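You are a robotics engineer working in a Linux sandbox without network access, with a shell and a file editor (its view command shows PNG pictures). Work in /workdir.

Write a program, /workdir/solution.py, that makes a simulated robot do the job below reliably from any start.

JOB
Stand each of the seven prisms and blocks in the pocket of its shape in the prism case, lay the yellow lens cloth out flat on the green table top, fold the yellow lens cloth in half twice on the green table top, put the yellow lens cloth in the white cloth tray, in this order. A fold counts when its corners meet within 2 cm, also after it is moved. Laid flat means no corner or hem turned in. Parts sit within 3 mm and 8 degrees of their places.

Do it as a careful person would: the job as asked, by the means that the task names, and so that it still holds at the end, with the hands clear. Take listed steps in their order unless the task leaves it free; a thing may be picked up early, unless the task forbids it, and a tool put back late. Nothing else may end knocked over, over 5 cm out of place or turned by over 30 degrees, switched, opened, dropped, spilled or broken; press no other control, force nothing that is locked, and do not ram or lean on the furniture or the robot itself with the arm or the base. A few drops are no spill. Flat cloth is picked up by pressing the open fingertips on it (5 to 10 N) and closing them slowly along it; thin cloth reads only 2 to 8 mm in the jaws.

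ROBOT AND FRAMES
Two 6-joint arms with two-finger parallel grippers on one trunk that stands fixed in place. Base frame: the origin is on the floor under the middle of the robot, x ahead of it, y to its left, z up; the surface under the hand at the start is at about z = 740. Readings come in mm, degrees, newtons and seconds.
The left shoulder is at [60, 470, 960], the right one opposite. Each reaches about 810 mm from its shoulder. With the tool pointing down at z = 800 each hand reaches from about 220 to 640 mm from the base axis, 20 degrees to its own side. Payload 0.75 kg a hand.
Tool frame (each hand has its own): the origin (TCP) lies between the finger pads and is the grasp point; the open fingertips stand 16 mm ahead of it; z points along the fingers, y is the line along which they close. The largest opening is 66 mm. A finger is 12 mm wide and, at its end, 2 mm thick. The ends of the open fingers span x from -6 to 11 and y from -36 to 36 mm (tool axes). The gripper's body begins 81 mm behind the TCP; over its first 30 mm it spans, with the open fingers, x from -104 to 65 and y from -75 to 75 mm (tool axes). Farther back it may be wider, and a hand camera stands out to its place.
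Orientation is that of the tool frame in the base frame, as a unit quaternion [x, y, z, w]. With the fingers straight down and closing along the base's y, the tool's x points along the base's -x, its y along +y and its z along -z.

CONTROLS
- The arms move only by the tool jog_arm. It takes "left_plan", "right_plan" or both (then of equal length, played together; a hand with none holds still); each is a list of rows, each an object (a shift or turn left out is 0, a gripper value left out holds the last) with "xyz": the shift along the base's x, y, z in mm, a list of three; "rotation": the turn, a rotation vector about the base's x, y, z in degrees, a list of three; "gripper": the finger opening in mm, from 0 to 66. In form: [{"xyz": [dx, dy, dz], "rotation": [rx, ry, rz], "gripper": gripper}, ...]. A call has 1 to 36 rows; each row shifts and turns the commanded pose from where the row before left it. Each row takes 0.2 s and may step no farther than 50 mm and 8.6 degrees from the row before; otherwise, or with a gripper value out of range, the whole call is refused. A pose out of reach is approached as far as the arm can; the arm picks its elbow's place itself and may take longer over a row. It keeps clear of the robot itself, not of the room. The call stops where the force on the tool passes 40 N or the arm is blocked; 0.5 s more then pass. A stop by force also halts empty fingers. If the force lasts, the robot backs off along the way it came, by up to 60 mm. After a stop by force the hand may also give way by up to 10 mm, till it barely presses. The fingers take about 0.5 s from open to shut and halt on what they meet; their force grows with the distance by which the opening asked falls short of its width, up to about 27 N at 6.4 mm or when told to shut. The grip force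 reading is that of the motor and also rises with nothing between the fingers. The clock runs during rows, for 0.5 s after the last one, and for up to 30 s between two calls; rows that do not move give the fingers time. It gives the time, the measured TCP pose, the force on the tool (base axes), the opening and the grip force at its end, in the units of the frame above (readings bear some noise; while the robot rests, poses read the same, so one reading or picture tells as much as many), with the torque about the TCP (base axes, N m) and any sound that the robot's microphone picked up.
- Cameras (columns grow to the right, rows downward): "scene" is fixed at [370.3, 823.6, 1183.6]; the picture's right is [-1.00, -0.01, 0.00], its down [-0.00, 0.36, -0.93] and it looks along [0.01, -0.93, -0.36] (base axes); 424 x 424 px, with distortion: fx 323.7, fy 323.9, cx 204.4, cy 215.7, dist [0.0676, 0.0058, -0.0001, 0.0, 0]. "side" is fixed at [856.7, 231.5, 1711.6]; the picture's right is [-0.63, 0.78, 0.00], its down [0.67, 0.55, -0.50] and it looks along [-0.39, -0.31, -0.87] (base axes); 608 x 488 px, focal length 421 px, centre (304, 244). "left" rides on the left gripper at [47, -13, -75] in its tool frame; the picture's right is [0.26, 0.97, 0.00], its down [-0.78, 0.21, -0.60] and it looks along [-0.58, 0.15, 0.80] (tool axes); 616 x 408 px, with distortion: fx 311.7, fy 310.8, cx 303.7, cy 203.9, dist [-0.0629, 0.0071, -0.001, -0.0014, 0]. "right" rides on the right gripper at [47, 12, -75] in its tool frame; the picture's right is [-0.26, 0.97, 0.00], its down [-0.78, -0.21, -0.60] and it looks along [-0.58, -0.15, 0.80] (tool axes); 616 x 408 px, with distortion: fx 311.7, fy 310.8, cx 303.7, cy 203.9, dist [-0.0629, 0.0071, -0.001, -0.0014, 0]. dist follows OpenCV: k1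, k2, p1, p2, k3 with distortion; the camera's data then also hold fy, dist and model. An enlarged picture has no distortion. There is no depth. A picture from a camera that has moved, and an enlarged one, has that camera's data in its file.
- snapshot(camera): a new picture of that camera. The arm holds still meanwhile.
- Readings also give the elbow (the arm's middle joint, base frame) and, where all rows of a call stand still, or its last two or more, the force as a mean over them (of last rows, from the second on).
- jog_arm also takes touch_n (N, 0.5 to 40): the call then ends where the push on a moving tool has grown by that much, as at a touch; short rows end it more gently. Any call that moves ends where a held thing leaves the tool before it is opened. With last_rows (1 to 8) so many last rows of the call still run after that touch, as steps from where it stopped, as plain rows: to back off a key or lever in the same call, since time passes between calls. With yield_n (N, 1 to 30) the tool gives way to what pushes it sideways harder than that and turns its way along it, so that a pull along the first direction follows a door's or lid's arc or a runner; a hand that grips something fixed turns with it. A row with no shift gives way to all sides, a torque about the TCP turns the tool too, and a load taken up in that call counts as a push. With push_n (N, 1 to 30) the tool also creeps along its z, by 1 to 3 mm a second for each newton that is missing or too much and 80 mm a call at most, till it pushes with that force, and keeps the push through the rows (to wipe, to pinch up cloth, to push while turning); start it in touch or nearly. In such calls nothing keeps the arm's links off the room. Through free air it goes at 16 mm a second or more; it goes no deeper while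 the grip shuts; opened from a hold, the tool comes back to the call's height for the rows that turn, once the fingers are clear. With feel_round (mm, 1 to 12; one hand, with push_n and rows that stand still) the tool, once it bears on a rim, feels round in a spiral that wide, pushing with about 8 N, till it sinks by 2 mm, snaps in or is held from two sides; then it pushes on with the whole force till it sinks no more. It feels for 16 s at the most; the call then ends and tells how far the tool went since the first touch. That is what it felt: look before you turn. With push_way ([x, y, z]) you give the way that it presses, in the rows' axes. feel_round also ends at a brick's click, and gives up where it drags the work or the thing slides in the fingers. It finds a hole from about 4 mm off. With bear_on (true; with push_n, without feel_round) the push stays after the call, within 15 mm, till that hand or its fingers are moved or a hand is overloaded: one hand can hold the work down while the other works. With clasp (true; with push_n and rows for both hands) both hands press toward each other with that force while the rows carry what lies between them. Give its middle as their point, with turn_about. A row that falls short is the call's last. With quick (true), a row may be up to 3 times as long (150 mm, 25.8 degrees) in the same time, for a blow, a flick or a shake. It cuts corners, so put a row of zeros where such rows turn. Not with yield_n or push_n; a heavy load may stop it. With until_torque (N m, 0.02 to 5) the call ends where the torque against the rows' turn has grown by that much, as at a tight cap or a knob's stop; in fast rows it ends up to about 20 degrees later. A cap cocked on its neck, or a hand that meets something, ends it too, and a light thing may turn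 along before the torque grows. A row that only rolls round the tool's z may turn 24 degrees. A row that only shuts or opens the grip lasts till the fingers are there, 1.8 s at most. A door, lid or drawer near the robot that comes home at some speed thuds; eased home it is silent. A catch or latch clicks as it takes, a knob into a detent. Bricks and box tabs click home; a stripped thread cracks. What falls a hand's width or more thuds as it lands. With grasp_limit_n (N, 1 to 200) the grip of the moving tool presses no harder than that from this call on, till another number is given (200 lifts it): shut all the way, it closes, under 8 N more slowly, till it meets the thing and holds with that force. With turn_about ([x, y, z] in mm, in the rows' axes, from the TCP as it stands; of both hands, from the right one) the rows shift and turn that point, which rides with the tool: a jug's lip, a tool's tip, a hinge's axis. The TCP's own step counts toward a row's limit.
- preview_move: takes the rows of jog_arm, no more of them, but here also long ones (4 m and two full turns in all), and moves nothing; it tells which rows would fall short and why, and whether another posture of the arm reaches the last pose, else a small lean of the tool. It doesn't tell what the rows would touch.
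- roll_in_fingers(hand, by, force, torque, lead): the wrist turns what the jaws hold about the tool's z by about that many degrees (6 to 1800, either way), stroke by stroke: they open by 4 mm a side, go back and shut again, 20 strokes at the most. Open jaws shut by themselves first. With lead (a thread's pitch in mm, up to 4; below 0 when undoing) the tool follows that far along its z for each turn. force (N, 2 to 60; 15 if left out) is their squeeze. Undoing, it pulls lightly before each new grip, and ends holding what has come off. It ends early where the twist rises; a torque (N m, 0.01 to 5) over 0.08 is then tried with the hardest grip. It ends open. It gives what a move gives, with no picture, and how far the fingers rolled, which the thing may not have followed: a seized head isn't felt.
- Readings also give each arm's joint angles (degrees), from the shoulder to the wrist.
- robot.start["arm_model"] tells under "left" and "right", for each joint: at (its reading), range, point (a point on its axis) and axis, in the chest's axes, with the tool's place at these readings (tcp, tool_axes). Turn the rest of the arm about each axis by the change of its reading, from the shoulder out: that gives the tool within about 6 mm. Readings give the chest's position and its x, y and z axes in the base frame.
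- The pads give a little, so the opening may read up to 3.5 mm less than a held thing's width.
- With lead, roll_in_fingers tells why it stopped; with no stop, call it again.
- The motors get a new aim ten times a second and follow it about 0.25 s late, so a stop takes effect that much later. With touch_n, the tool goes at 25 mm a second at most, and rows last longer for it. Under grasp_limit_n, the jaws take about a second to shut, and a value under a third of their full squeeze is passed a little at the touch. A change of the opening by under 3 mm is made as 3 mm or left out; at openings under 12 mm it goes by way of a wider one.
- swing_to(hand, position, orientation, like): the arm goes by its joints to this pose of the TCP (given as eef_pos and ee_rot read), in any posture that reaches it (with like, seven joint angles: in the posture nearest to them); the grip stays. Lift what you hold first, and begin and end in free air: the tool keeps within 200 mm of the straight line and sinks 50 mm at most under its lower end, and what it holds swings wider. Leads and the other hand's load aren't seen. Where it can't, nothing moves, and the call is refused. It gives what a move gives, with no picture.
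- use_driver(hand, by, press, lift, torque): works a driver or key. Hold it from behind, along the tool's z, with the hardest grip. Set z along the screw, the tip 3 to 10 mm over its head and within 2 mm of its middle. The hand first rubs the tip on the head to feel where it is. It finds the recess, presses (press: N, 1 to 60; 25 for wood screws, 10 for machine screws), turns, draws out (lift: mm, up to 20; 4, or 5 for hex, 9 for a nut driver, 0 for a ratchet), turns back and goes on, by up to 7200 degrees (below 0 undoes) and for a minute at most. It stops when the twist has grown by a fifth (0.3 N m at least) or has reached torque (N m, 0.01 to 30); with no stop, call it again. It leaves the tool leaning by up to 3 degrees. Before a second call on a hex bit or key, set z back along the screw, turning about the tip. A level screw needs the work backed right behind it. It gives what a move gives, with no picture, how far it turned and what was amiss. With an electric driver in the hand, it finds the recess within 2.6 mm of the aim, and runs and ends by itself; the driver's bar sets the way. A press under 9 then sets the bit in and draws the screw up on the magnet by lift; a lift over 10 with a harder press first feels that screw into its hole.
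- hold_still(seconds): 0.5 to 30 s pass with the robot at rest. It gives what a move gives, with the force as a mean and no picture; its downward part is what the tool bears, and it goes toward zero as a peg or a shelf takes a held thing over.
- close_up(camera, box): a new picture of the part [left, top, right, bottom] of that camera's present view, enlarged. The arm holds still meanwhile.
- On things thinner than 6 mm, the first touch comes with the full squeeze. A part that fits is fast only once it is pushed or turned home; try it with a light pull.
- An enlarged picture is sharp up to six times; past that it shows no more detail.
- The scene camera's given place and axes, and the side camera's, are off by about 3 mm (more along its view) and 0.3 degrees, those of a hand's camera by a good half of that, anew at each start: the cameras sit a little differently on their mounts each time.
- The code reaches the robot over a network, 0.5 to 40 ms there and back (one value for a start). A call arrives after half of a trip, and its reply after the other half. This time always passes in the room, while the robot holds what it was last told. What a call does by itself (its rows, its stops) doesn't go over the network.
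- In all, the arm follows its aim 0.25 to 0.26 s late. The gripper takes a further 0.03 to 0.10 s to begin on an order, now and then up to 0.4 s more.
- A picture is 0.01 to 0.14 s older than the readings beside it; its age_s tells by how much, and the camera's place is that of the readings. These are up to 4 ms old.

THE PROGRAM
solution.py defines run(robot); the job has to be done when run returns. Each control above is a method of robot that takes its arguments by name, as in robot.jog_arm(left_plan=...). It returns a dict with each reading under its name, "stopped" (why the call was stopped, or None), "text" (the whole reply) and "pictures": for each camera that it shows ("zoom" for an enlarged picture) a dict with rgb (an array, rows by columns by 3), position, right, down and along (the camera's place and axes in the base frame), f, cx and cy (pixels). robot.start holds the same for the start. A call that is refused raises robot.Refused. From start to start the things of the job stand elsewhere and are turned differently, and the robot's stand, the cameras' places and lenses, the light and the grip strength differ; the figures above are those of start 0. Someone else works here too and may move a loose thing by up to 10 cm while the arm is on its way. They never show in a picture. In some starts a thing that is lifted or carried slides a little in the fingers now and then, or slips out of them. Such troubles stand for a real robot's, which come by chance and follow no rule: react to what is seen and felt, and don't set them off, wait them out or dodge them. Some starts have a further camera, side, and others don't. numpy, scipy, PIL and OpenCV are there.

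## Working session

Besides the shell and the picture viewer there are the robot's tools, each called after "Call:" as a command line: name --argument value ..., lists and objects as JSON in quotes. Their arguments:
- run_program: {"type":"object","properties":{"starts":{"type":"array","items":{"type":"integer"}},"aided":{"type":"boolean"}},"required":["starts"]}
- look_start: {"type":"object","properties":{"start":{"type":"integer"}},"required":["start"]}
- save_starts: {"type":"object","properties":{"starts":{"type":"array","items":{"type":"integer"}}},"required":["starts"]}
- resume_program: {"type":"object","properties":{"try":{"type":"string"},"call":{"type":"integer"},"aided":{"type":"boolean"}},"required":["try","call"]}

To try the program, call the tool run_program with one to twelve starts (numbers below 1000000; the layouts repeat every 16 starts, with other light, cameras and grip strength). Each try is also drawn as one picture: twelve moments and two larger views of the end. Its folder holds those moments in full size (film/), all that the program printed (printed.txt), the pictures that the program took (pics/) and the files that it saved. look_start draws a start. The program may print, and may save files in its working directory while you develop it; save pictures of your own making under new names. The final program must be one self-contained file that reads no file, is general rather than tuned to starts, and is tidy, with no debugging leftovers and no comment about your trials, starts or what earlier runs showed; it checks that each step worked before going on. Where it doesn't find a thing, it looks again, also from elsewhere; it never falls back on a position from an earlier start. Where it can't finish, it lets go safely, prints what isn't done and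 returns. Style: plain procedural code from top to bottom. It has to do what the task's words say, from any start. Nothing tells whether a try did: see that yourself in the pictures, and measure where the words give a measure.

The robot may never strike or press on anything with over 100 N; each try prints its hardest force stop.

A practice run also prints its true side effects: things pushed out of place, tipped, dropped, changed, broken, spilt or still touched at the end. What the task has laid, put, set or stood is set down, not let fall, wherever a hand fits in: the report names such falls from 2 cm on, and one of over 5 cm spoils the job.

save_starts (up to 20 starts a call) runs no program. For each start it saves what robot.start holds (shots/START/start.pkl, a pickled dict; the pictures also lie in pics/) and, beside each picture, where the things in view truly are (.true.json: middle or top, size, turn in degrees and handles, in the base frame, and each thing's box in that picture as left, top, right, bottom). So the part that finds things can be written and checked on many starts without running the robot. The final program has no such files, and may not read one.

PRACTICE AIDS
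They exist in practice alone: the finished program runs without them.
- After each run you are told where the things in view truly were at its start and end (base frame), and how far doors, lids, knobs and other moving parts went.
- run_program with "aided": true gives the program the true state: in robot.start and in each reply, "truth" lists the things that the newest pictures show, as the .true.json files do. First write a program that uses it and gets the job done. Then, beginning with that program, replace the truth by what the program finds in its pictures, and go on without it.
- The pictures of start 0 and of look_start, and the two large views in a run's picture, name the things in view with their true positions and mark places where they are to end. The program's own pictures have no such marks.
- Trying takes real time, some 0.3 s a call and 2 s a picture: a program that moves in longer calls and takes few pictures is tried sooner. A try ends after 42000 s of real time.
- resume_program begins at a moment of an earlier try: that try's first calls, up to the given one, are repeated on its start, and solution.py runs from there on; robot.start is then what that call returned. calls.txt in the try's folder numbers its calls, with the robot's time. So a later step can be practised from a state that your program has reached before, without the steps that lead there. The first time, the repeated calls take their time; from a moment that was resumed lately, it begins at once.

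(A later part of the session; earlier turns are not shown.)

```bash
cd /workdir && cat src_v7/82_stroke.py src_v7/85_spread.py; diff src_v7/82_stroke.py src/82_stroke.py; diff src_v7/80_fold.py src/80_fold.py
```

```text
# ---------------------------------------------------------------- sliding and smoothing the cloth

# One step of two fingertips that walk along the cloth, row by row: the hand's tilt, its advance and its opening.
FINGER_STEP = [(8, 0.0, 14), (8, 0.0, 14), (8, 4.5, 23), (8, 4.5, 23), (0, 4.5, 23), (0, 4.5, 23),
               (-8, 4.5, 23), (-8, 4.5, 23), (-8, 9.0, 14), (-8, 9.0, 14), (0, 9.0, 14)]


def lift_off(hands):
    move({hand: [shifted(tool(hand), 40.0 * UP)] for hand in hands}, 10.0)
    if any(map(has_cloth, hands)):
        set_grips({hand: 30.0 for hand in hands})


def rows_through(poses):
    return [{"xyz": (b[0] - a[0]).round(3).tolist(), "rotation": to_rotvec(b[1] @ a[1].T).round(3).tolist()}
            for a, b in zip(poses, poses[1:])]


def rocked(pose, rotvec):
    """A pose turned about its fingertips."""
    R = to_matrix(rotvec) @ pose[1]
    return pose[0] + (pose[1] - R) @ TIP, R


def come_down(chosen):
    """Bring the hands over their stances and set them down gently."""
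    def poses(height):
        return {hand: shifted(way["pose"], height * UP) for hand, way in chosen.items()}

    over = {hand: posture_for(hand, pose, 0.0) for hand, pose in poses(45.0).items()}
    swing_all({hand: q for hand, q in over.items() if q is not None}, TABLE_Z + 45.0, max(way["gape"] for way in chosen.values()))
    settle(poses(10.0), 1.5, 2)
    move({hand: [pose] for hand, pose in poses(0.0).items()}, 4.0)


def riding_stances(hand, frames, yaws, gape):
    """Stances on the origin of the first of some frames, from which a hand can go along with it to the others."""
    ways = stances(hand, [(frames[0][0] + 2.0 * UP, yaw, lean, 2.0 * k)
                          for k, yaw in enumerate(yaws) for lean in (-30, -15, 0, 15, 30, 40, 47)], gape)
    points = things()
    for way in ways:
        way["own"] = compose(inverse(frames[0]), way["pose"])
        for pose in [shifted(way["pose"], 45.0 * UP)] + [shifted(compose(frame, way["own"]), -4.0 * UP) for frame in frames[1:]]:
            way["cost"] += effort(hand, pose)[1] if clearance(pose, gape, points) > 5.0 else np.inf
    return sorted((way for way in ways if way["cost"] < np.inf), key=lambda way: way["cost"])


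def slide(first, last, spots):
    """Slide the cloth from one pose to another, with the fingertips of the left and the right hand on two spots of it.
    Tells whether they reach that far."""
    count = min(int(np.max(np.divide(gap(first, last), (8.0, 3.5)))) + 1, 33)
    spots, frames, options = np.c_[spots, [0.0, 0.0]], {}, {}
    for hand, spot in zip(HANDS, spots):
        taut = 3.0 * unit(spot - spots.mean(axis=0))
        frames[hand] = [compose(blend(first, last, t), (spot + t * taut, np.eye(3))) for t in np.linspace(0.0, 1.0, count + 1)]
        stages = [frames[hand][k] for k in (0, count // 2, count)]
        outward = heading(first[1] @ stages[1][1].T @ (stages[1][0] - world[hand]["shoulder"]))
        options[hand] = riding_stances(hand, stages, outward + np.array([0.0, -20.0, 20.0, -40.0, 40.0]), 50.0)
    chosen = next(joint_stances(options), None)
    if chosen is None:
        log("NO SLIDE", first[0], last[0], spots[0], {h: len(w) for h, w in options.items()})
        return False
    come_down(chosen)
    rub({hand: rows_through([compose(frame, way["own"]) for frame in frames[hand]]) for hand, way in chosen.items()}, 2.0)
    probe("slid", [])
    world["cloth"] = last[0]
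    lift_off(HANDS)
    return True


def draw(first, last):
    """Draw the open cloth from one pose to another by its leading part, as pushing would wrinkle it."""
    lead = np.clip(4.0 * (last[0] - first[0]) @ first[1][:, 0], -65.0, 85.0)
    return any(slide(first, last, [(share * lead, 105.0), (share * lead, -105.0)]) for share in (1.0, 0.7, 0.3))


def swivel(first, angle):
    """Turn the open cloth on its place, in two stages."""
    place, spot = world["place"], 120.0 * bearing(90.0 - angle / 4)[:2]
    return all(slide(pose, (place[0], turn(2, 0.53 * angle)), [spot, -spot]) for pose in (first, place))


def scrape(first):
    """Let the cloth's near hem hang over the table's edge and draw it back, which unrolls what is tucked under there."""
    place = world["place"]
    over = np.array([world["edge"] + CLOTH_SIDE / 2 - 58.0, place[0][1], TABLE_Z]), place[1]
    return world["edge"] > 210.0 and draw(first, over) and draw(shifted(over, [8.0, 0.0, 0.0]), shifted(place, [15.0, 0.0, 0.0]))


def outward_stances(hand, corner, depth):
    """Stances at a depth within a corner from which a hand's fingertips can work outward over it; the best first."""
    stages, ways = [(np.array([x, 0.0, 0.0]), turn(1, tilt)) for x, tilt in ((depth, 0), (depth, 8), (depth, -8), (14, 8), (14, -8))], []
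    for off in (0.0, -12.0, 12.0, -24.0, 24.0, -36.0, 36.0):
        frame = frame_of(dict(corner, inward=corner["inward"] + off))
        ways += [dict(way, axes=frame[1].T, cost=way["cost"] + abs(off)) for way in riding_stances(
            hand, [compose(frame, stage) for stage in stages], corner["inward"] + off + np.array([-90.0, 90.0]), 14.0)]
    return sorted(ways, key=lambda way: way["cost"])


def smoothing_stances(corners, depth):
    """Outward stances for as many of the hands as get to their corners."""
    options = {hand: outward_stances(hand, corner, depth) for hand, corner in corners.items()}
    chosen = next((ways for hands in [corners] + [[hand] for hand in corners]
                   for ways in joint_stances({hand: options[hand] for hand in hands})), {})
    log("  smooth", {h: (round(w["yaw"]), w["lean"]) for h, w in chosen.items()})
    step_aside(hand for hand in HANDS if hand not in chosen)
    return chosen


def wipe(corners):
    """Unroll pinched corners: one fingertip of a hand bears on the cloth, and the other sweeps outward just above it."""
    for height in (2.6, 1.4):
        chosen = smoothing_stances(corners, 44.0)
        over = {hand: hover_joints(hand, dict(way, point=pinch_point(corners[hand], 15.0))) for hand, way in chosen.items()}
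        over = {hand: q for hand, q in over.items() if q is not None}
        if over and swing_all(over, TABLE_Z + 45.0):
            corners = dict(corners, **{hand: find_tip(hand, corners[hand], 35.0) or corners[hand] for hand in over})
            chosen = smoothing_stances(corners, 44.0)
        rel("wipe", corners)
        if not chosen:
            return
        come_down(chosen)
        gapes, rows = np.r_[14.0, 14.0, np.linspace(14.0, 62.0, 13)], {}
        for hand, way in chosen.items():
            inward, axis, _ = way["axes"]
            tilts = np.minimum(np.degrees(height / gapes), 8.0)
            poses = [shifted(rocked(way["pose"], tilt * axis), (7.0 - gape / 2) * inward) for tilt, gape in zip(tilts, gapes)]
            rows[hand] = [dict(row, gripper=float(gape)) for row, gape in zip(rows_through([way["pose"]] + poses), gapes)]
        probe("tight", chosen)
        rub(rows, 4.0)
        probe("tight", chosen)
        rel("wiped", corners)
        lift_off(chosen)
        probe("tight", chosen)


def tread(corners):
    """Press corners flat: the fingertips of a hand walk outward over each, one stepping on while the other bears."""
    chosen = smoothing_stances(corners, 56.0)
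    if not chosen:
        return
    come_down(chosen)
    rows = {}
    for hand, way in chosen.items():
        inward, axis, _ = way["axes"]
        rows[hand] = rows_through([way["pose"]] + [shifted(rocked(way["pose"], tilt * axis), -out * inward) for tilt, out, _ in FINGER_STEP])
        for k in (2, 8):
            rows[hand][k]["gripper"] = FINGER_STEP[k][2]
    for _ in range(2):
        rub({hand: 3 * own for hand, own in rows.items()}, 3.0)
    lift_off(chosen)


def open_corners(outline):
    """The corners of a cloth that lies open, though maybe not flat, counter-clockwise from the far left; else None."""
    if outline is None:
        return None
    quad = quadrangle(outline, 0.0)
    if area_of(outline) < 0.87 * CLOTH_SIDE ** 2 or np.abs(sides_of(quad) - 283.0).max() > 32.0:
        return None
    corners = [corner_of(outline, quad, k) for k in range(4)]
    log("OPEN", [(round(c["short"]), round(c["blunt"])) for c in corners], sides_of(quad).round())
    return corners if all(-12.0 < corner["short"] < 36.0 for corner in corners) else None


def doubtful_hems(corners, slack):
    """For the left, near, right and far hem: whether it or one of its corners may be turned in."""
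    blunt = np.array([corner["blunt"] + 0.5 * corner["short"] > 15.0 + slack for corner in corners])
    short = sides_of([corner["at"] for corner in corners]) < CLOTH_SIDE - 13.0 - slack
    return blunt | np.roll(blunt, -1) | np.roll(short, 1) | np.roll(short, -1)


def flatten(corners, slack):
    """Rid the open cloth of turned-in corners and hems. Tells whether it lies flat then.

    All corners are pressed flat; each hem that is still in doubt is turned toward the robot and drawn over the table's edge.
    """
    scraped, rough = np.zeros(4, bool), [(0, 3), (1, 2)]
    for _ in range(16):
        doubtful, pose = doubtful_hems(corners, slack), pose_of(np.array([corner["at"] for corner in corners]))
        due = doubtful & ~scraped
        log("FLATTEN", doubtful * 1, scraped * 1, rough)
        if rough:
            tread({hand: corners[k] for hand, k in zip(HANDS, rough.pop())})
        elif not due.any():
            return not doubtful.any()
        elif due[1]:
            scraped[1], rough = True, [(1, 2)]
            if not scrape(pose):
                return False
        else:
            way = -1 if due[2] and not due[0] else 1
            scraped = np.roll(scraped, way)
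            if not swivel(pose, 90.0 * way):
                return False
        corners = open_corners(see_cloth())
        if corners is None:
            break
    return False


# ---------------------------------------------------------------- spreading the cloth

def spot_on(outline, k, doubt):
    """A point of an outline, described like a corner."""
    ahead, behind = outline[(k + 12) % len(outline)] - outline[k], outline[k - 12] - outline[k]
    angle = (heading(behind) - heading(ahead)) % 360.0
    return {"at": outline[k], "inward": heading(ahead) + angle / 2, "angle": angle, "doubt": doubt}


def likely_corners(outline, last):
    """An outline's corners, with less doubt on those that the last lay makes likely to be the cloth's own."""
    corners, is_open = corners_along(outline), area_of(outline) > 0.72 * CLOTH_SIDE ** 2
    known = [(spot, doubt) for spot, doubt in last["held"] if doubt < 12.0 or is_open]
    if last["out"] is not None:
        known.append((outline[(outline @ last["out"][:2]).argmax()], 0.0))
    for spot, doubt in known:
        near = [corner for corner in corners if np.linalg.norm(corner["at"] - spot[:2]) < 32.0]
        if not near:
            near = [spot_on(outline, np.linalg.norm(outline - spot[:2], axis=1).argmin(), 40.0)]
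            corners += near
        corner = min(near, key=lambda corner: corner["doubt"])
        corner["doubt"] = corner["doubt"] + 20.0 if is_open and doubt else 1.0 + 0.2 * min(corner["doubt"], 40.0)
    for corner in corners:
        corner["doubt"] += 25.0 * sum(np.linalg.norm(corner["at"] - spot) < 40.0 for spot in last["missed"])
    return corners


def pairs_along(outline, corners, spent):
    """Pairs of spots on an outline that may be neighbouring corners of the cloth, with their doubt; the best first."""
    pairs = []
    for first in sorted(corners, key=lambda corner: corner["doubt"])[:4]:
        within = np.linalg.norm(outline - first["at"], axis=1) < 0.85 * CLOTH_SIDE
        for second in corners + [spot_on(outline, k, 50.0) for k in np.flatnonzero(within != np.roll(within, 1))]:
            span = np.linalg.norm(first["at"] - second["at"])
            doubt = first["doubt"] + min(second["doubt"], 50.0) + 0.15 * max(0.0, 275.0 - span) + 1.5 * max(0.0, span - 298.0)
            if spent and all(min(np.linalg.norm(c["at"] - spot[:2]) for spot in spent) < 55.0 for c in (first, second)):
                doubt += 70.0
            if span > 150.0 and first["doubt"] < min(second["doubt"], 35.0):
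                pairs.append((doubt, first, second))
    return sorted(pairs, key=lambda pair: pair[0])


def trailing(outline, left, right):
    """1 if the cloth lies beyond the line between two spots, as the robot sees it; -1 if it lies before it."""
    return 1.0 if (outline.mean(axis=0) - right["at"]) @ bearing(heading(left["at"] - right["at"]) - 90.0)[:2] > 0 else -1.0


def turned_stances(pair, out):
    """Stances for both hands on a pair of spots that suit them also when the cloth has been trailed along `out`."""
    line, across = pair[0]["at"] - pair[1]["at"], world["place"][1][:, 1]
    options = {}
    for hand, corner, side in zip(HANDS, pair, (0.5, -0.5)):
        end = world["place"][0] - CLOTH_SIDE / 2 * out + side * np.linalg.norm(line) * across
        outward = heading(end - world[hand]["shoulder"]) - heading(across) + heading(line)
        options[hand] = pinch_stances(hand, corner, lambda yaw: 0.25 * max(0.0, abs(wrap(yaw - outward)) - 45.0))
    return next(joint_stances(options), None)


def opening_hold(outline, last):
    """The stances from which a crumpled cloth is likeliest to open, of both hands or else of one, or None; and the way
    in which both hands are to trail it."""
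    corners, spent = likely_corners(outline, last), [spot for spot, _ in last["held"]]
    if len(spent) == 1 and last["out"] is not None:
        spent.append(outline[(outline @ last["out"][:2]).argmax()])
    best, (ahead, across, _) = (110.0, None, None), world["place"][1].T
    for doubt, *pair in pairs_along(outline, corners, spent)[:6]:
        for left, right in (pair, pair[::-1]):
            twist, out = abs(wrap(heading(left["at"] - right["at"]) - heading(across))), trailing(outline, left, right) * ahead
            chosen = twist < 125.0 and doubt < best[0] and turned_stances((left, right), out)
            if chosen:
                cost = doubt + 0.05 * twist + 0.2 * sum(way["cost"] for way in chosen.values())
                best = min(best, (cost, chosen, out), key=lambda option: option[0])
    if best[1] is None:
        for corner, hand in itertools.product(corners, HANDS):
            for way in pinch_stances(hand, corner)[:1]:
                best = min(best, (corner["doubt"] + 0.3 * way["cost"] - 1e3, {hand: way}, None), key=lambda option: option[0])
    return best[1:]


def hang_and_lay(chosen, out, last):
    """Pinch the cloth at these stances, let it hang and trail it onto its place. Gives a record of that lay."""
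    place = world["place"]
    step_aside(hand for hand in HANDS if hand not in chosen)
    if not pinch(chosen):
        return dict(last, missed=last["missed"] + [way["corner"]["at"] for way in chosen.values()])
    if len(chosen) == 1:
        out = trail_across(*chosen, place)
    elif not lay_down(place[0] - (CLOTH_SIDE / 2 - 15.0) * out + 10.0 * place[1][:, 0], out, heading(place[1][:, 1])):
        out = None
    held = [(tip(hand), way["corner"]["doubt"]) for hand, way in chosen.items()]
    put_down(place)
    world["cloth"] = place[0]
    return {"held": [] if out is None else held, "out": out, "missed": []}


def spread_cloth():
    """Hang the cloth from spots ever nearer to two of its corners till it lies open, and flatten it. Tells whether it
    lies flat."""
    last, slack = {"held": [], "out": None, "missed": []}, 0.0
    for _ in range(16):
        outline = see_cloth()
        world["last"] = last
        checkpoint("w%d" % _)
        corners = open_corners(outline)
        if corners:
            if flatten(corners, slack):
                return True
            outline, last, slack = see_cloth(), {"held": [], "out": None, "missed": []}, slack + 3.0
        chosen, out = (None, None) if outline is None else opening_hold(outline, last)
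        log("CHOSE", chosen and {h: (w["corner"]["at"].round().tolist(), round(w["corner"]["doubt"])) for h, w in chosen.items()})
        if chosen is None:
            return False
        last = hang_and_lay(chosen, out, last)
    return False
116c116
<         over = {hand: hover_joints(hand, dict(way, point=pinch_point(corners[hand], 15.0))) for hand, way in chosen.items()}
---
>         over = {hand: hover_joints(hand, dict(way, point=pinch_point(corners[hand], 15.0)), "corner") for hand, way in chosen.items()}
141c141
<     chosen = smoothing_stances(corners, 56.0)
---
>     chosen = corners and smoothing_stances(corners, 56.0)
186c186
<             tread({hand: corners[k] for hand, k in zip(HANDS, rough.pop())})
---
>             tread({hand: corners[k] for hand, k in zip(HANDS, rough.pop()) if corners[k]["short"] < 18.0 or scraped[1]})
11c11
<                  "spine": [(42.0, 10.0, 1.8), (46.0, 14.0, 1.4), (46.0, 18.0, 1.0)]}
---
>                  "ridge": [(40.0, 0.0, 0.0), (46.0, 0.0, 0.0), (52.0, 0.0, 0.0)]}
85c85
< def hover_joints(hand, way):
---
> def hover_joints(hand, way, kind):
87c87
<     for back, rise in ((35.0, 70.0), (15.0, 55.0), (0.0, 40.0)):
---
>     for back, rise in ((10.0, 120.0), (0.0, 85.0)) if kind == "ridge" else ((35.0, 70.0), (15.0, 55.0), (0.0, 40.0)):
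97,98c97,98
<     kind = "spine" if corner.get("square") else "double" if corner.get("plies") == 2 else "corner"
<     spread = range(-20, 21, 10) if kind == "spine" else range(-45, 46, 15)
---
>     kind = corner.get("kind", "corner")
>     spread = [0] if kind == "ridge" else range(-45, 46, 15)
104c104
<         way.update(kind=kind, corner=corner, hover=hover_joints(hand, way))
---
>         way.update(kind=kind, corner=corner, hover=hover_joints(hand, way, kind))
113a114,125
> def centred(spot, view):
>     """A spot of the cloth's middle line, midway between the hems that a view shows; None if it does not show them."""
>     grid = grid_on((-190, 0), (191, 50), 1.0, 2.0)
>     pixels, spans = project(view, apply(frame_of(spot), grid)), []
>     for yellow, green in zip(*(sample(mask, pixels) > 0.5 for mask in (cloth_mask(view), table_and_glass(view)[0]))):
>         first, last = yellow.argmax(), len(yellow) - 1 - yellow[::-1].argmax()
>         if abs(last - first - CLOTH_SIDE) < 22.0 and green[first - 9:first].any() and green[last:last + 9].any():
>             spans.append(grid[0, [first, last], 0])
>     log("  centred", len(spans), spans and np.median(spans, axis=0))
>     return dict(spot, at=pinch_point(spot, np.median(np.mean(spans, axis=1)) + spot["bias"])[:2]) if len(spans) > 4 else None
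> 
> 
119,123d130
<     if corner.get("square"):
<         if map_at(green, [corner["at"] + 16.0 * inward])[0] or map_at(cloth, [corner["at"] - 20.0 * inward])[0]:
<             return None
<         off = np.median((outline - corner["at"]) @ inward) if len(outline) >= 8 else 0.0
<         return dict(corner, at=corner["at"] + np.clip(off, -5.0, 5.0) * (abs(off) < 13.0) * inward)
125c132
<         return corner if "plies" in corner and not map_at(green, [corner["at"] + 25.0 * inward])[0] else None
---
>         return corner if "kind" in corner and not map_at(green, [corner["at"] + 25.0 * inward])[0] else None
135c142
<     corners = {hand: sharpened(way["corner"], look(hand)) for hand, way in chosen.items()}
---
>     corners = {hand: (centred if way["kind"] == "ridge" else sharpened)(way["corner"], look(hand)) for hand, way in chosen.items()}
174c181
<             step = left / rows / 2 * bearing(closing_way(way["corner"], way["yaw"]))
---
>             step = left / rows / 2 * bearing(closing_way(way["corner"], way["yaw"])) * (way["kind"] != "ridge")
```

```bash
cd /workdir && cat src_v7/80_fold.py; cat dev/cj.py dev/e82.py dev/full.py dev/mk.sh
```

```text
# ---------------------------------------------------------------- handling the cloth

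TIP = np.array([0.0, 0.0, 16.0])
ACROSS = {"left": -1.0, "right": 1.0}
# A pinch has one fingertip on the cloth and ploughs a corner or hem up to it with the other. Its tries, in order:
# the opening, how far inside the cloth its middle lies, and how much lower the outer fingertip is, to stay on the table.
CLOTH_PINCHES = {"corner": [(32.0, 9.0, 1.0), (36.0, 14.0, 1.0), (32.0, 23.0, 0.0)],
                 "double": [(40.0, 13.0, 1.8), (42.0, 14.0, 2.4), (46.0, 17.0, 1.2)],
                 "spine": [(42.0, 10.0, 1.8), (46.0, 14.0, 1.4), (46.0, 18.0, 1.0)]}


def tip(hand):
    return apply(tool(hand), TIP)


def tip_pose(point, yaw, lean):
    """The pose that puts the lower part of the fingertips on a point."""
    R = pointing(yaw, lean)
    return point + UP * 6.0 * abs(R[2, 0]) + np.clip(lean / 6.0, -4.0, 4.0) * bearing(yaw) - R @ TIP, R


def effort(hand, pose):
    """Joints for a pose and how awkward they are; (None, inf) out of reach."""
    q = posture_for(hand, pose)
    if q is None:
        return None, np.inf
    beyond = np.array([q[1] - 60.0, 48.0 - q[2], abs(q[3]), 40.0 - q[4], abs(q[5]) - 100.0]).clip(0)
    return q, beyond @ [2.0, 1.5, 0.1, 1.0, 0.3]


def arm_points(hand, q):
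    """Points on a hand's body and its forearm."""
    pose, (_, elbow, wrist) = tool_at(hand, q), chain(hand, q)
    forearm = [box_corners(point, [25.0] * 3) for point in np.linspace(wrist, elbow, 6)]
    return np.concatenate([apply(pose, BODY_CORNERS), apply(pose, BODY[:, 0]), [apply(pose, TIP)], *forearm])


def apart(ways):
    """How much room both hands leave each other in these stances."""
    for hand, way in ways.items():
        if "points" not in way:
            way["points"] = arm_points(hand, way["q"])
    return min(clearance(ways[a]["pose"], ways[a]["gape"], ways[b]["points"]) for a, b in (HANDS, HANDS[::-1]))


def things():
    """Points on the tray's rim, on the case and on the prisms."""
    rim = along_outline(SQUARE * TRAY_SIDE, 6.0, 0.0)[0]
    return np.concatenate([apply(world["tray"], rim + z * UP) for z in (8.0, TRAY_HEIGHT - 3.0)] + [obstacles(None)])


def stances(hand, options, gape=0.0):
    """From (point, yaw, lean, cost), the ways in which a hand can have its fingertips there; the best first."""
    ways, points = [], things()
    for point, yaw, lean, cost in options:
        pose = tip_pose(point, yaw, lean)
        q, awkward = effort(hand, pose)
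        if q is not None:
            room = clearance(pose, gape, points[np.abs(points - pose[0]).max(axis=1) < 170.0])
            cost += awkward + 0.25 * abs(lean - 15.0) + 3.0 * max(0.0, 14.0 - room)
            if room > 4.0:
                ways.append({"cost": cost, "point": point, "yaw": yaw, "lean": lean, "gape": gape, "pose": pose, "q": q})
    return sorted(ways, key=lambda way: way["cost"])


def joint_stances(options):
    """Choices from each hand's stances that keep the hands apart; the best first."""
    choices = itertools.product(*(ways[:36] for ways in options.values()))
    for choice in sorted(choices, key=lambda ways: sum(way["cost"] for way in ways)):
        if len(choice) == 1 or apart(dict(zip(options, choice))) > 30.0:
            yield dict(zip(options, choice))


def closing_way(corner, yaw):
    """The heading from the outer finger to the inner one."""
    return corner["inward"] + wrap(yaw + 90.0 - corner["inward"], 180.0)


def pinch_point(corner, depth):
    return lifted(corner["at"], TABLE_Z) + depth * bearing(corner["inward"])


def hover_joints(hand, way):
    """Joints that hold a hand over its stance, so that its camera has the spot in plain view; None out of reach."""
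    for back, rise in ((35.0, 70.0), (15.0, 55.0), (0.0, 40.0)):
        point = way["point"] + rise * UP - (back + 0.85 * rise * np.tan(np.radians(way["lean"]))) * bearing(way["yaw"])
        q = joints_for(hand, tip_pose(point, way["yaw"], way["lean"]), way["q"], 0.5)
        if q is not None:
            return q
    return None


def pinch_stances(hand, corner, penalty=lambda yaw: 0.0):
    """Stances for pinching a corner or a spot of a hem; `penalty` weighs the hand's heading."""
    kind = "spine" if corner.get("square") else "double" if corner.get("plies") == 2 else "corner"
    spread = range(-20, 21, 10) if kind == "spine" else range(-45, 46, 15)
    (gape, depth, drop), found = CLOTH_PINCHES[kind][0], []
    options = [(pinch_point(corner, depth), yaw, lean, 0.1 * abs(off) + penalty(yaw))
               for off, side, lean in itertools.product(spread, (-90, 90), (-30, -15, 0, 15, 30, 40, 47))
               for yaw in [wrap(corner["inward"] + off + side)]]
    for way in stances(hand, options, gape)[:45]:
        way.update(kind=kind, corner=corner, hover=hover_joints(hand, way))
        way["cost"] += effort(hand, pinch_pose(way, -6.0, drop))[1] - effort(hand, way["pose"])[1]
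        found += [way] * bool(way["hover"] is not None and way["cost"] < np.inf)
    return sorted(found, key=lambda way: way["cost"])


def has_cloth(hand):
    return 0.8 < opening(hand) < 14.0


def sharpened(corner, view):
    """A corner as a close view shows it, but no farther off, as a raised one seems to be; None if it is not there."""
    cloth, green, seen = chart([view], region_of(rectangle(frame_of(corner), 110.0, 110.0)))
    outline, inward = outline_of(cloth) if cloth.any() else np.zeros((0, 2)), bearing(corner["inward"])[:2]
    outline = outline[(np.linalg.norm(outline - corner["at"], axis=1) < 28.0) & (map_at(depth_in(seen), outline) > 3.0)]
    if corner.get("square"):
        if map_at(green, [corner["at"] + 16.0 * inward])[0] or map_at(cloth, [corner["at"] - 20.0 * inward])[0]:
            return None
        off = np.median((outline - corner["at"]) @ inward) if len(outline) >= 8 else 0.0
        return dict(corner, at=corner["at"] + np.clip(off, -5.0, 5.0) * (abs(off) < 13.0) * inward)
    if len(outline) < 8:
        return corner if "plies" in corner and not map_at(green, [corner["at"] + 25.0 * inward])[0] else None
    away = np.linalg.norm(outline - corner["at"], axis=1)
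    found = outline[(outline @ inward + 0.2 * away if corner["angle"] < 140.0 else away).argmin()]
    sight = unit(corner["at"] - view["pose"][0][:2])
    return dict(corner, at=found - max(0.0, (found - corner["at"]) @ sight - 3.0) * sight)


def inspect(chosen):
    """Take the hands over their stances, and give the corners as seen from there; None if one is not found."""
    swing_all({hand: way["hover"] for hand, way in chosen.items()}, TABLE_Z + 65.0)
    corners = {hand: sharpened(way["corner"], look(hand)) for hand, way in chosen.items()}
    return None if None in corners.values() else corners


def roll_for(way, drop, gape):
    """The turn that makes the outer fingertip lower than the inner one by `drop`."""
    return np.degrees(drop / np.maximum(gape, 14.0))[..., None] * bearing(closing_way(way["corner"], way["yaw"]) - 90.0)


def pinch_pose(way, height, drop):
    """A stance's pose at a height, rolled so that the outer fingertip is the lower one."""
    position, R = tip_pose(way["point"] + height * UP, way["yaw"], way["lean"])
    rolled = to_matrix(roll_for(way, drop, way["gape"])) @ R
    return position + (R - rolled) @ TIP + way["gape"] / 2 * abs(rolled[2, 1]) * UP, rolled


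def rub(rows, force, **options):
    """Play each hand's rows while it presses down."""
    plans = {hand + "_plan": [{}, {}] + own + [{}] for hand, own in rows.items()}
    take_readings(world["robot"].jog_arm(push_n=force, push_way=[0, 0, -1], **plans, **options))


def press_and_close(chosen):
    """Press the open fingertips on the cloth's corners and close them slowly."""
    def poses(height):
        return {hand: pinch_pose(way, height, way["drop"]) for hand, way in chosen.items()}

    high = {hand: shifted(pose, -0.5 * chosen[hand]["lean"] * bearing(chosen[hand]["yaw"])) for hand, pose in poses(42.0).items()}
    move({hand: [high[hand], pose] for hand, pose in poses(13.0).items()}, 15.0, {hand: way["gape"] for hand, way in chosen.items()})
    settle(poses(8.0), 1.5, 2)
    if max(gap(tool(hand), pose)[0] for hand, pose in poses(8.0).items()) > 15.0:
        return
    move({hand: [pose] for hand, pose in poses(-2.0).items()}, 4.0)
    for hand, way in chosen.items():
        way["touch"] = lifted(tip(hand), TABLE_Z) + opening(hand) / 2 * bearing(closing_way(way["corner"], way["yaw"]))
    for _ in range(5):
        plans, rows = {}, int(max(opening(hand) for hand in chosen) / 4.0) + 1
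        for hand, way in chosen.items():
            left = opening(hand) * (opening(hand) > 6.0)
            step = left / rows / 2 * bearing(closing_way(way["corner"], way["yaw"]))
            gapes = np.linspace(left, 0.0, rows + 1)
            plans[hand + "_plan"] = [{"gripper": left}] + [
                {"gripper": float(gape), "xyz": step.tolist(), "rotation": roll.tolist()}
                for gape, roll in zip(gapes[1:], np.diff(roll_for(way, way["drop"], gapes), axis=0))] + [{}, {}]
        reply = take_readings(world["robot"].jog_arm(push_n=7.0, push_way=[0, 0, -1], **plans))
        if not reply["stopped"] and all(opening(hand) < 6.0 or reply[hand + "_gripper_force"] > 12.0 for hand in chosen):
            break
    if any(opening(hand) > 3.5 and world["readings"][hand + "_gripper_force"] < 12.0 for hand in chosen):
        log("EARLY", opening("left"), opening("right"))
        set_grips({hand: 0.0 for hand in chosen}, 3)


def release(hands, gape=24.0):
    """Open the fingers a little and lift them off the cloth."""
    set_grips({hand: gape for hand in hands}, 3)
    move({hand: [shifted(tool(hand), 25.0 * UP - 25.0 * tool(hand)[1][:, 2])] for hand in hands}, 10.0)


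def pinch(chosen, first=0):
    """Pinch up the cloth at these stances, in another way where a hand misses. Tells whether all hands have got it."""
    empty = dict(chosen)
    for attempt in range(3):
        corners = inspect(empty)
        if corners is None:
            break
        for hand, way in empty.items():
            gape, depth, drop = CLOTH_PINCHES[way["kind"]][(first + attempt) % 3]
            way.update(corner=corners[hand], point=pinch_point(corners[hand], depth), gape=gape, depth=depth, drop=drop)
            world[hand]["stance"] = way
        press_and_close(empty)
        empty = {hand: way for hand, way in empty.items() if not has_cloth(hand) or opening(hand) < 1.25}
        if not empty:
            return True
        release(empty)
    if len(empty) < len(chosen):
        release([hand for hand in chosen if hand not in empty])
    return False


def plan_way(ways, yaws, start):
    """Poses that lead the fingertips through points, near the headings wished for, with the hands leaning as their
    reach needs. Gives them and the last stances, or None."""
    poses, last = {hand: [] for hand in ways}, start
    for k in range(len(next(iter(ways.values())))):
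        choices = {}
        for hand, way in ways.items():
            yaw, lean, most = last[hand]["yaw"], last[hand]["lean"], min(47.0 + 0.4 * (way[k][2] - TABLE_Z), 85.0)
            choices[hand] = stances(hand, [
                (way[k], yaw + spin, min(lean + tilt, most), 0.15 * (abs(spin) + abs(tilt)) + 0.4 * abs(wrap(yaw + spin - yaws[hand][k])))
                for spin in (-80, -50, -30, -15, -5, 0, 5, 15, 30, 50, 80) for tilt in (-40, -25, -10, 0, 10, 25, 40)
                if -36.0 < lean + tilt <= most + 10.0])
        last = next(joint_stances(choices), None)
        if last is None:
            return None
        for hand, way in last.items():
            poses[hand].append(way["pose"])
    return poses, last


def lead(ways, yaws, speed=25.0):
    """Lead the fingertips through points. Tells whether they got through, still holding the cloth."""
    plan = plan_way(ways, yaws, {hand: world[hand]["stance"] for hand in ways})
    if plan is None or not all(has_cloth(hand) for hand in ways):
        return False
    for hand in ways:
        world[hand]["stance"] = plan[1][hand]
    return move(plan[0], speed) and all(has_cloth(hand) for hand in ways)


def bar():
    """Middle, heading from right to left, and length of the line between the fingertips of both hands."""
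    line = tip("left") - tip("right")
    return (tip("left") + tip("right")) / 2, heading(line), np.linalg.norm(line)


def lead_bar(steps, speed=25.0):
    """Lead the line between the fingertips through steps like those of bar(); the hands turn with it."""
    ways = {hand: [middle + side * length * bearing(angle) for middle, angle, length in steps]
            for hand, side in zip(HANDS, (0.5, -0.5))}
    return lead(ways, {hand: [angle + world[hand]["to bar"] for _, angle, _ in steps] for hand in HANDS}, speed)


def stretch(middle, angle, length, most):
    """Draw the hands apart till the cloth holds them back. Gives the length at which it is just taut."""
    while length < most and lead_bar([(middle, angle, length + 9.0)], 10.0):
        length += 9.0
        taut = bar()[2]
        if taut < length - 6.0:
            lead_bar([(middle, angle, 2 * taut - length - 6.0)], 10.0)
            return taut - 6.0
    return length


def draping(end, out, hang, room=np.inf):
    """The fingertips' way down that trails a hanging cloth onto the table, to lie from `end` along `out`.

    It begins no farther from `end` than `room` times the hanging length.
    """
    steps = [(1.34, 1.2), (1.22, 1.03), (0.97, 0.88), (0.6, 0.55), (0.25, 0.2), (0.08, 0.04), (0.0, 0.0)]
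    return [np.maximum(end + hang * min(x, room) * out + (hang * z + 7.0) * UP, [205.0, -np.inf, 0.0]) for x, z in steps]


def lay_down(end, out, across):
    """Lift the cloth by both hands, draw it taut and trail it onto the table. Tells whether it went well."""
    middle, angle, length = bar()
    for hand in HANDS:
        world[hand]["to bar"] = world[hand]["stance"]["yaw"] - angle
    top = draping(end, out, 280.0, 0.7)[0]
    rise = [(lifted(middle + t * (top - middle), TABLE_Z + z * (top[2] - TABLE_Z)), angle + t * wrap(across - angle),
             length - 6.0) for t, z in ((0.0, 0.15), (0.05, 0.4), (0.2, 0.7), (0.45, 0.9), (0.7, 1.0), (1.0, 1.0))]
    if not lead_bar(rise):
        return False
    length = stretch(top, across, length - 6.0, 340.0)
    return any(lead_bar([(point, across, length) for point in draping(end, out, 280.0, room)])
               for room in (1.34, 1.24, 1.14, 1.04, 0.9, 0.7))


def trail(hand, way, yaw):
    """Lift the cloth by one hand till it hangs free, and trail it down this way. Tells whether it went well."""
    first = tip(hand)
    rise = [lifted(first + t * (way[0] - first), max(first[2], TABLE_Z + z * (way[0][2] - TABLE_Z)))
            for t, z in ((0.0, 0.13), (0.0, 0.4), (0.1, 0.65), (0.3, 0.9), (0.7, 1.0))]
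    return lead({hand: rise + way}, {hand: [yaw] * len(rise + way)})


def trail_across(hand, place):
    """Trail the cloth along a free strip of the table that both hands reach. Gives its direction, or None."""
    blocked, lanes, shoulder = cKDTree(things()[things()[:, 0] > 200.0, :2]), [], world[hand]["shoulder"]
    for angle, x, y in itertools.product(range(0, 360, 15), (-30, 0, 30, 60), range(-90, 91, 30)):
        out = bearing(angle)
        lane = place[0] + [x, y, 0.0] + np.outer(np.linspace(-190.0, 190.0, 17), out)
        cost = (130.0 - blocked.query(lane[:, :2])[0].min()).clip(0) + 4.0 * (265.0 - lane[:, 0].min()).clip(0)
        reach = np.linalg.norm([(lane[0] - shoulder)[:2], (draping(lane[0], out, 360.0)[0] - shoulder)[:2]], axis=1)
        cost += 1.5 * (reach - [680.0, 720.0]).clip(0).sum() + 0.3 * abs(lane[8, 1]) + 0.3 * abs(abs(out[1]) * 100.0 - 70.0)
        lanes.append((cost, lane[0], out))
    lanes.sort(key=lambda lane: lane[0])
    for (_, end, out), room in itertools.product(lanes[:12:4] + lanes[20:200:30], (1.34, 1.15, 0.95)):
        if has_cloth(hand) and trail(hand, draping(end, out, 360.0, room), heading(end - shoulder)):
            return out
    return None


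def put_down(place):
    """Set down whatever the hands still hold, and let go of it."""
    holding = [hand for hand in HANDS if has_cloth(hand)]
    if holding and tip(holding[-1])[2] > TABLE_Z + 30.0:
        hand = max(holding, key=opening)
        other, holding = HANDS[hand == "left"], [hand]
        release([other], 66.0)
        swing(other, rest(other))
        if trail_across(hand, place) is None and has_cloth(hand):
            outward = heading(place[0] - world[hand]["shoulder"])
            low = stances(hand, [(place[0] + 20.0 * UP - back * bearing(outward), outward, lean, back)
                                 for lean in (0, 15, 30, 45) for back in (0.0, 60.0, 120.0)])
            if low:
                swing(hand, low[0]["q"], TABLE_Z + 200.0, 25.0)
    if holding:
        release(holding)


def push_tray(travel):
    """Slide the tray to the right or to the left, with the open right fingers at the middle of its side."""
    middle, way = world["tray"][0], world["tray"][1][:, 1] * np.sign(travel[1])
    first, last = (lifted(point - TRAY_SIDE / 2 * way, TABLE_Z + 8.0) for point in (middle - 28.0 * way, middle + travel - 3.0 * way))
    points = (first + 60.0 * UP, first, first + 17.0 * way, last, last - 15.0 * way + 60.0 * UP)
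    for lean, side in itertools.product((0, 15, -15, 30), (0, 180)):
        poses = [tip_pose(point, heading(way) + side, lean) for point in points]
        joints = [posture_for("right", pose) for pose in poses]
        if all(q is not None for q in joints) and np.ptp(joints, axis=0).max() < 75.0:
            return swing("right", joints[0], grip=60.0) and all(move({"right": [pose]}, 12.0) for pose in poses[1:])
    return False
trace('calibrate_arm','pinch','lay_down','push_tray','scrape','swivel','flatten','fold_over','stow',args=0)
def TC(): return np.array(TRUTH['yellow lens cloth']['own_corners'])
def own():
    t=TRUTH.get('yellow lens cloth'); return t and (np.array(t['own_corners']).astype(int).tolist(),t['lies_open'],t['top_z'])
_pw=plan_way
def plan_way(*a):
    r=_pw(*a)
    if r is None: log('NO PLAN')
    return r
_sc=see_cloth
def see_cloth():
    world['tag']='watch'; o=_sc(); world['tag']=None
    if o is not None:
        sides,stray=shape_of(o,four_corners(o,0.)); log('SEE area',area_of(o)/9e4,sides.round(),stray,own())
        if area_of(o)>7e4 and TRUTH:
            q=quadrangle(o,0.); T=TC(); s=''
            for k in range(4):
                j=np.linalg.norm(q[k]-T[:,:2],axis=1).argmin(); c=corner_of(o,q,k)
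                s+=' | d%2d z%2d s%2d b%2d'%(np.linalg.norm(q[k]-T[j,:2]),T[j,2]-740,c['short'],c['blunt'])
            log('STATE',TRUTH['yellow lens cloth']['lies_open'],'t%d'%(TRUTH['yellow lens cloth']['top_z']-740),s,sides_of(q).round().astype(int),q.mean(0).round().astype(int),round(heading(pose_of(q)[1][:,0])))
    return o
_insp=inspect
def inspect(ch):
    world['tag']='hover'; r=_insp(ch); world['tag']=None
    log(' inspect',{h[0]:(w['corner']['at'].round().tolist(),r and r[h]['at'].round().tolist(),round(w['yaw']),w['lean'],round(w['cost'])) for h,w in ch.items()}); return r
_pc=press_and_close
def press_and_close(ch):
    T=TC() if TRUTH else np.zeros((4,3)); _pc(ch)
    for h,w in ch.items():
        d=np.linalg.norm(T[:,:2]-w['corner']['at'],axis=1); k=d.argmin(); R=turn(2,-w['corner']['inward']); c=lifted(w['corner']['at'],TABLE_Z)
        log('PINCH',h[0],w['kind'],int(w['depth']),'off %d lean %d ang %d r %d'%(wrap(w['yaw']+90-w['corner']['inward'],180),w['lean'],w['corner']['angle'],reach_to(h,c)),'k%d d%d z%d'%(k,d[k],T[k,2]-741),'open',opening(h),'touch',(R@(w.get('touch',c)-c))[:2].round(),'pin',(R@(tip(h)-c))[:2].round())
PROBE=[True]
def probe(tag,hands):
    if not PROBE[0]: return
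    world['tag']='film:'+tag
    if tag=='tight':
        T=TC(); h=list(hands)[-1]; c=T[np.linalg.norm(T-tip(h),axis=1).argmin()]; look('scene',box_corners(lifted(c,750)+[-15,15,0],[35,35,10])); world['tag']=None; return
    for h in hands: look(h)
    if tag!='look': look('scene',box_corners(lifted(TC().mean(0),770),[130,160,40]))
    world['tag']='film:look' if tag=='look' else None
    if tag!='look': log('  probe',tag,TC().astype(int).tolist(),{h[0]:(tip(h).round().astype(int).tolist(),opening(h)) for h in hands})
def result(tag):
    if not TRUTH: return
    T=TC(); D=np.linalg.norm(T[:,None]-T[None],axis=2); VIEWS[-1]['result']=tag
    log('RES',tag,'max %.0f'%D.max(),['%d/%d: %+.0f %+.0f %+.0f'%(i,j,*(T[i]-T[j])) for i in range(4) for j in range(i) if D[i,j]<80])
def prepare(robot):
    wake_up(robot); locate_case(); swing('right',rest('right'),grip=66.)
    calibrate_arm('left',['left']); swing('left',rest('left')); calibrate_arm('right',['left','right'])
    for n in OUTLINES:
        if n in TRUTH: world['loose'][n]=(np.array(TRUTH[n]['centre']),np.eye(3))
    clear_place(); checkpoint('cal')
def cloth_job(f=None):
    r=(f or fold_and_stow)(); log('FAILED',r); print(r)
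    if r: put_down(world['place'])
    if not r: log('restored',restore_tray())
    result('end')
def run(robot): dev_run(robot,main)
_meas=measures
def measures(quad,outline,depth,length):
    r=_meas(quad,outline,depth,length); T=TC(); D=np.sort(np.linalg.norm(T[:,None]-T[None],axis=2),axis=1)
    worst=D[:,1].max() if length>200 else D.max(); log('   verdict',r,'true %.0f'%worst); return r or worst<40

def rel(tag,targets):
    if not TRUTH: return
    T=TC(); s=''
    for h,t in targets.items():
        s+=' |%s'%h[0]
        for a in range(4):
            d=turn(2,-t['inward'])@(T[a]-lifted(t['at'],741))
            if np.linalg.norm(d)<70: s+=' %d:%+d %+d z%d'%(a,*d.round())
    log('  REL',tag,s)
def peek(tag):
    T=TC(); c=lifted(T[T[:,1].argmax()],745); world['tag']='film:'+tag; step_aside(['right'])
    for d,sl in ((270.,sight_line(-75.,55.)),(200.,sight_line(-60.,15.))):
        q=viewpoint('left',c,d,sl,(300,120))
        if q is not None and swing('left',q): look('left',box_corners(c+[10,-10,0],[35,35,5]))
    world['tag']=None
_sc2=see_cloth
def see_cloth():
    if world['readings']['clock']>LIMIT and world.get('phase')=='spread': raise RuntimeError('time')
    return _sc2()
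_fl=flatten
def flatten(c,s):
    return _fl(c,s+5.)
LIMIT=800
def main(robot):
    prepare(robot); rng=np.random.default_rng(int(abs(robot.start['left_eef_pos'][0])*10))
    for k in range(9):
        world.update(phase='spread')
        if not spread_cloth(): break
        result('flat'); checkpoint('flat%d'%k); world.update(phase='fold',landing=rng.choice(['edge','table']),inset=30.,bias=0.)
        r=first_fold(); log('OUT1',world['landing'],r)
        if not r:
            world.update(landing=rng.choice(['edge','table']),inset=20.); r=make_packet(); log('OUT2',world['landing'],r)
        put_down(world['place'])
        if not r:
            peek('peek')
            if world['readings']['clock']>LIMIT-230: log('OUT3',stow_packet()); break
trace('next_transfer','pick','set_down','put_aside','insert','check_seats','stand_prisms',args=1)
def main(robot):
    wake_up(robot); locate_case(); swing('right',rest('right'),grip=66.)
    calibrate_arm('left',['left']); print('prisms',stand_prisms(),world['readings']['clock'])
    swing('left',rest('left')); calibrate_arm('right',['left','right'])
    checkpoint('prisms'); clear_place(); checkpoint('cal'); cloth_job()
#!/bin/bash
cd /workdir; cat src/*.py dev/hooks.py dev/trace.py "$@" > solution.py; python3 -m py_compile solution.py
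dev/dup.sh
```

```bash
cd /workdir && rm -rf src && cp -r src_v7 src && diff src_v6/87_folds.py src_v7/87_folds.py | grep '^<' | cut -c1-170 | head -90; cat dev/hooks.py dev/trace.py dev/lay.py | cut -c1-220
```

```text
< # The way of a corner that is folded over: its advance and its height, as shares of the whole distance.
< ARCH = [(0.03, 0.09), (0.14, 0.2), (0.32, 0.31), (0.52, 0.35), (0.7, 0.31), (0.83, 0.215), (0.915, 0.135), (0.97, 0.07), (1.01, 0.0)]
<     """The outermost point of the cloth near a corner, as a hand's camera shows it, and whether the table shows beyond it.
<     foremost = points[points[:, 0] < points[:, 0].min() + 5.0]
<     point = np.array([foremost[:, 0].min(), (foremost[:, 1].min() + foremost[:, 1].max()) / 2, 0.0])
< def arch(way, target, tilt, lean):
<     """Poses that carry a pinched corner over and set it on another corner. On the way the hand tilts outward by `tilt`
<     and comes to lean by `lean`."""
<     corner, bite = way["corner"], bite_of(way)
<     first, last = apply(frame_of(corner), bite), apply(frame_of(target), bite * [1, -1, 1])
<     for t, (x, z) in zip(np.linspace(0.0, 1.0, len(ARCH)), ARCH):
< def landing(hand, way, target):
<     """A stance on a corner, with the best way for the hand to set that corner on another one; None if there is none."""
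<         poses = arch(way, target, tilt, lean)
<             track = straight_track(hand, poses + [shifted(poses[-1], 20.0 * UP - 18.0 * bearing(target["inward"]))], way["q"], 1)
< def folding_stances(near, far):
<         ways = (landing(hand, way, far[hand]) for way in corner_stances(hand, near[hand], 90.0 * ACROSS[hand])[:12])
< def fold_over(corners, plies, attempt):
<     """Lay the cloth's near corners on its far ones and press them flat. Tells whether the hands got through."""
<     far, near = dict(zip(HANDS, corners[0::3])), {hand: dict(corner, plies=plies) for hand, corner in zip(HANDS, corners[1:3])}
<     chosen = folding_stances(near, far)
<     log(" fold", chosen and {h[0]: (round(w["yaw"]), w["lean"], w["turn"], round(w["cost"])) for h, w in chosen.items()})
<     if chosen is None or not (pinch(chosen) if plies == 1 else take_all_layers(chosen, attempt)):
<         return False
<     def ways(part):
<         return {hand: arch(way, far[hand], *way["turn"])[part] for hand, way in chosen.items()}
<     if not convey(ways(slice(0, 6))):
<         return False
<     seen = {hand: find_tip(hand, corner, 35.0) for hand, corner in far.items()}
<     log("  seen", {h[0]: c and ((c["at"] - far[h]["at"]).round(), int(c["plain"])) for h, c in seen.items()})
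<     for hand, corner in seen.items():
<         target = corner if corner and corner["plain"] else far[hand]
<         way = landing(hand, chosen[hand], target)
<         if way:
<             chosen[hand], far[hand] = way, target
<     rel("seen", far)
<     if not convey(ways(slice(6, None)), 10.0):
<     settle(ways(-1), 1.5, 2)
<     tread(far if plies == 1 else {"right": far["right"]}, 3 + 3 * plies)
<     """Pinch the packet at the middle of its last fold, which wraps all its layers, and tow it over the rim into the tray.
<     spine, (middle, axes) = on_side(quad, 1), world["tray"]
<     turning = wrap(heading(axes[:, 1]) - spine["inward"])
<     ways = pinch_stances("right", spine, lambda yaw: 0.5 * abs(wrap(yaw + turning - heading(axes[:, 0]))))
<     log(" stow", ways and (round(ways[0]["yaw"]), ways[0]["lean"], round(ways[0]["cost"])))
<     over = [middle + y * axes[:, 1] + z * UP for y, z in ((165, 14), (145, 48), (105, 56), (40, 52), (-25, 42), (-52, 30), (-52, 10))]
<     shares, first = np.array([0.0, 0.25, 0.5, 0.75]), lifted(tip("right"), over[0][2])
<     points = list(first + np.outer(shares, over[0] - first)) + over
<     yaws = ways[0]["yaw"] + turning * np.r_[np.sin(shares * np.pi / 2), np.ones(len(over))]
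<     world["cloth"] = middle
<     for part in (slice(0, 2), slice(2, 5), slice(5, 7), slice(7, 9), slice(9, None)):
<         probe("down", ["right"])


# ================= DEV HOOKS (not in the final program)
import pickle as _pk, time as _tm, traceback as _tb
VERBOSE=False; _out=[]; VIEWS=[]; MOVES=[]; TRUTH={}
def log(*a):
    if not _out: _out.append(open('out.txt','w'))
    np.set_printoptions(precision=2,suppress=True,linewidth=200)
    _out[0].write('[%d %.0fs] '%(_Rob.n,world.get('readings',{}).get('clock',0))+' '.join(('%.2f'%x if isinstance(x,float) else str(x)) for x in a)+'\n'); _out[0].flush()
class _Rob:
    n=0
    def __init__(s,r): s.r=r; s.start=r.start; s.Refused=r.Refused; s.note(r.start)
    def note(s,o):
        for t in o.get('truth') or []: TRUTH[t['name']]=t
    def __getattr__(s,name):
        def f(**k):
            o=getattr(s.r,name)(**k); _Rob.n+=1; s.note(o)
            if o.get('stopped'): log('STOPPED',name,o['stopped'][:150])
            if k.get('push_n') and VERBOSE: log('TEXT',o['text'][:900].replace('\n',' | '))
            for key in o:
                if 'short' in key: log('SHORT',key,str(o[key])[:150])
            return o
        return f
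_look=look
def look(camera,around=None):
    v=_look(camera,around); v['n']=_Rob.n
    VIEWS.append(dict(v,rgb=cv2.imencode('.png',v['rgb'].astype(np.uint8))[1],tag=world.get('tag'),truth=dict(TRUTH)))
    return v
_follow=follow
def follow(paths,grips=None,**o):
    before={h:(world[h]['q'].copy(),world[h]['slack'].copy()) for h in paths}
    r=_follow(paths,grips,**o)
    for h in paths: MOVES.append((h,before[h],np.array(paths[h]),world[h]['q'].copy(),r,o))
    return r
def dump():
    _pk.dump(dict(views=VIEWS,moves=MOVES,world={k:v for k,v in world.items() if k not in('robot','readings')},truth=TRUTH,ckpt=CKPT),open('log.pkl','wb'))
def dev_run(robot,fn):
    try: fn(_Rob(robot))
    except Exception: log(_tb.format_exc()); print("EXC",_tb.format_exc()[-200:])
    finally: log('cpu',_tm.process_time()); dump()
CKPT={}
def checkpoint(name):
    w={k:v for k,v in world.items() if k not in('robot','surveyed','lenses')}
    w['readings']={k:v for k,v in w['readings'].items() if k not in('pictures','truth')}
    w['lenses']={c:dict(v,rgb=v['rgb'].shape) for c,v in world['lenses'].items()}
    CKPT[name]=(_Rob.n,_pk.dumps(w)); log('CHECKPOINT',name,_Rob.n)
def restore(robot,blob):
    import base64,zlib
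    n,b=_pk.loads(zlib.decompress(base64.b64decode(blob))); world.update(_pk.loads(b)); _Rob.n=n; world['robot']=robot
    for v in world['lenses'].values(): v['rgb']=np.zeros(v['rgb'],np.float32)
def _short(x):
    if isinstance(x,tuple) and len(x)==2 and isinstance(x[0],np.ndarray) and x[0].shape==(3,) and getattr(x[1],'shape',0)==(3,3):
        return '<%s tilt%.0f yaw%.0f>'%(np.round(x[0],1).tolist(),np.degrees(np.arccos(np.clip(x[1][2,2],-1,1))),heading(x[1][:,0]))
    if isinstance(x,(tuple,list)): return '('+', '.join(_short(y) for y in x[:6])+')'
    if isinstance(x,dict): return 'view' if 'rgb' in x else '{'+', '.join(k[:6]+':'+_short(v) for k,v in x.items())+'}'
    if isinstance(x,np.ndarray): return str(np.round(x,1).tolist()) if x.size<13 else 'arr'+str(x.shape)
    if isinstance(x,(float,np.floating)): return '%.2f'%x
    return str(x)[:40]
_depth=[0]
def trace(*names,args=3):
    for n in names:
        def mk(n,f):
            def g(*a,**k):
                _depth[0]+=1
                try: r=f(*a,**k)
                finally: _depth[0]-=1
                log('  '*_depth[0]+n,_short(a[:args]),'->',_short(r),'open %.1f %.1f'%(opening('left'),opening('right')))
                return r
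            return g
        globals()[n]=mk(n,globals()[n])
# lay.py NNN : corner offsets per layer (u outward from the last fold, v outward from the first, z), relative to the bottom corner
import sys,glob,pickle,numpy as np
rows={}
for pre in sys.argv[1:]:
  for r in sorted(glob.glob('/workdir/runs/%s*'%pre)):
    try: L=pickle.load(open(r+'/log.pkl','rb'))
    except Exception: continue
    R={}
    for v in L['views']:
        if v.get('result'): R[v['result']]=v['truth'].get('yellow lens cloth'); R.setdefault('all',[]).append((v['result'],R[v['result']]))
    if 'fold2' not in R: print(r[-11:],'-'); continue
    br=[t for k,t in R['all'] if k=='brought']
    C=lambda t:np.array(t['own_corners'])
    b1=[C(t) for t in br if t['lies_open']>0.8][-1]; b2=C(br[-1])
    up1=b1[:,0]<b1[:,0].mean(); up2=b2[:,0]<b2[:,0].mean()
    order=[int(np.flatnonzero(m)[0]) if m.any() else 0 for m in (~up1&~up2,up1&~up2,up1&up2,~up1&up2)]
    s=r[-11:]
    d=b2[order[1]]-b2[order[0]]; e=b2[order[2]]-b2[order[3]]
    s+=' strip 2:%+3d%+3d%3d 3:%+3d%+3d%3d'%(d[0],-d[1],d[2],-e[0],-e[1],e[2])
    for k in ('fold2','stowed'):
        if k not in R: continue
        T=C(R[k]); Q=np.array(R[k]['corners'])[:,:2]; a=Q[1]-Q[0]; a=np.degrees(np.arctan2(a[1],a[0])); a=np.radians((a+45)%90-45)
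        M=np.array([[np.cos(a),np.sin(a),0],[np.sin(a),-np.cos(a),0],[0,0,1]]); D=(T[order[1:]]-T[order[0]])@M.T
        m=np.linalg.norm(T[:,None]-T[None],axis=2).max(); m2=np.linalg.norm(T[:,None,:2]-T[None,:,:2],axis=2).max()
        s+=' | %s %2d/%2d'%(k[0],m,m2)+''.join('  %+3d%+3d%3d'%tuple(x) for x in D.round())
        if m<45: rows.setdefault(k,[]).append(D.ravel())
    print(s)
for k,v in rows.items(): print(k,'mean',np.mean(v,0).round().reshape(3,3).tolist(),'sd',np.std(v,0).round().reshape(3,3).tolist())
```

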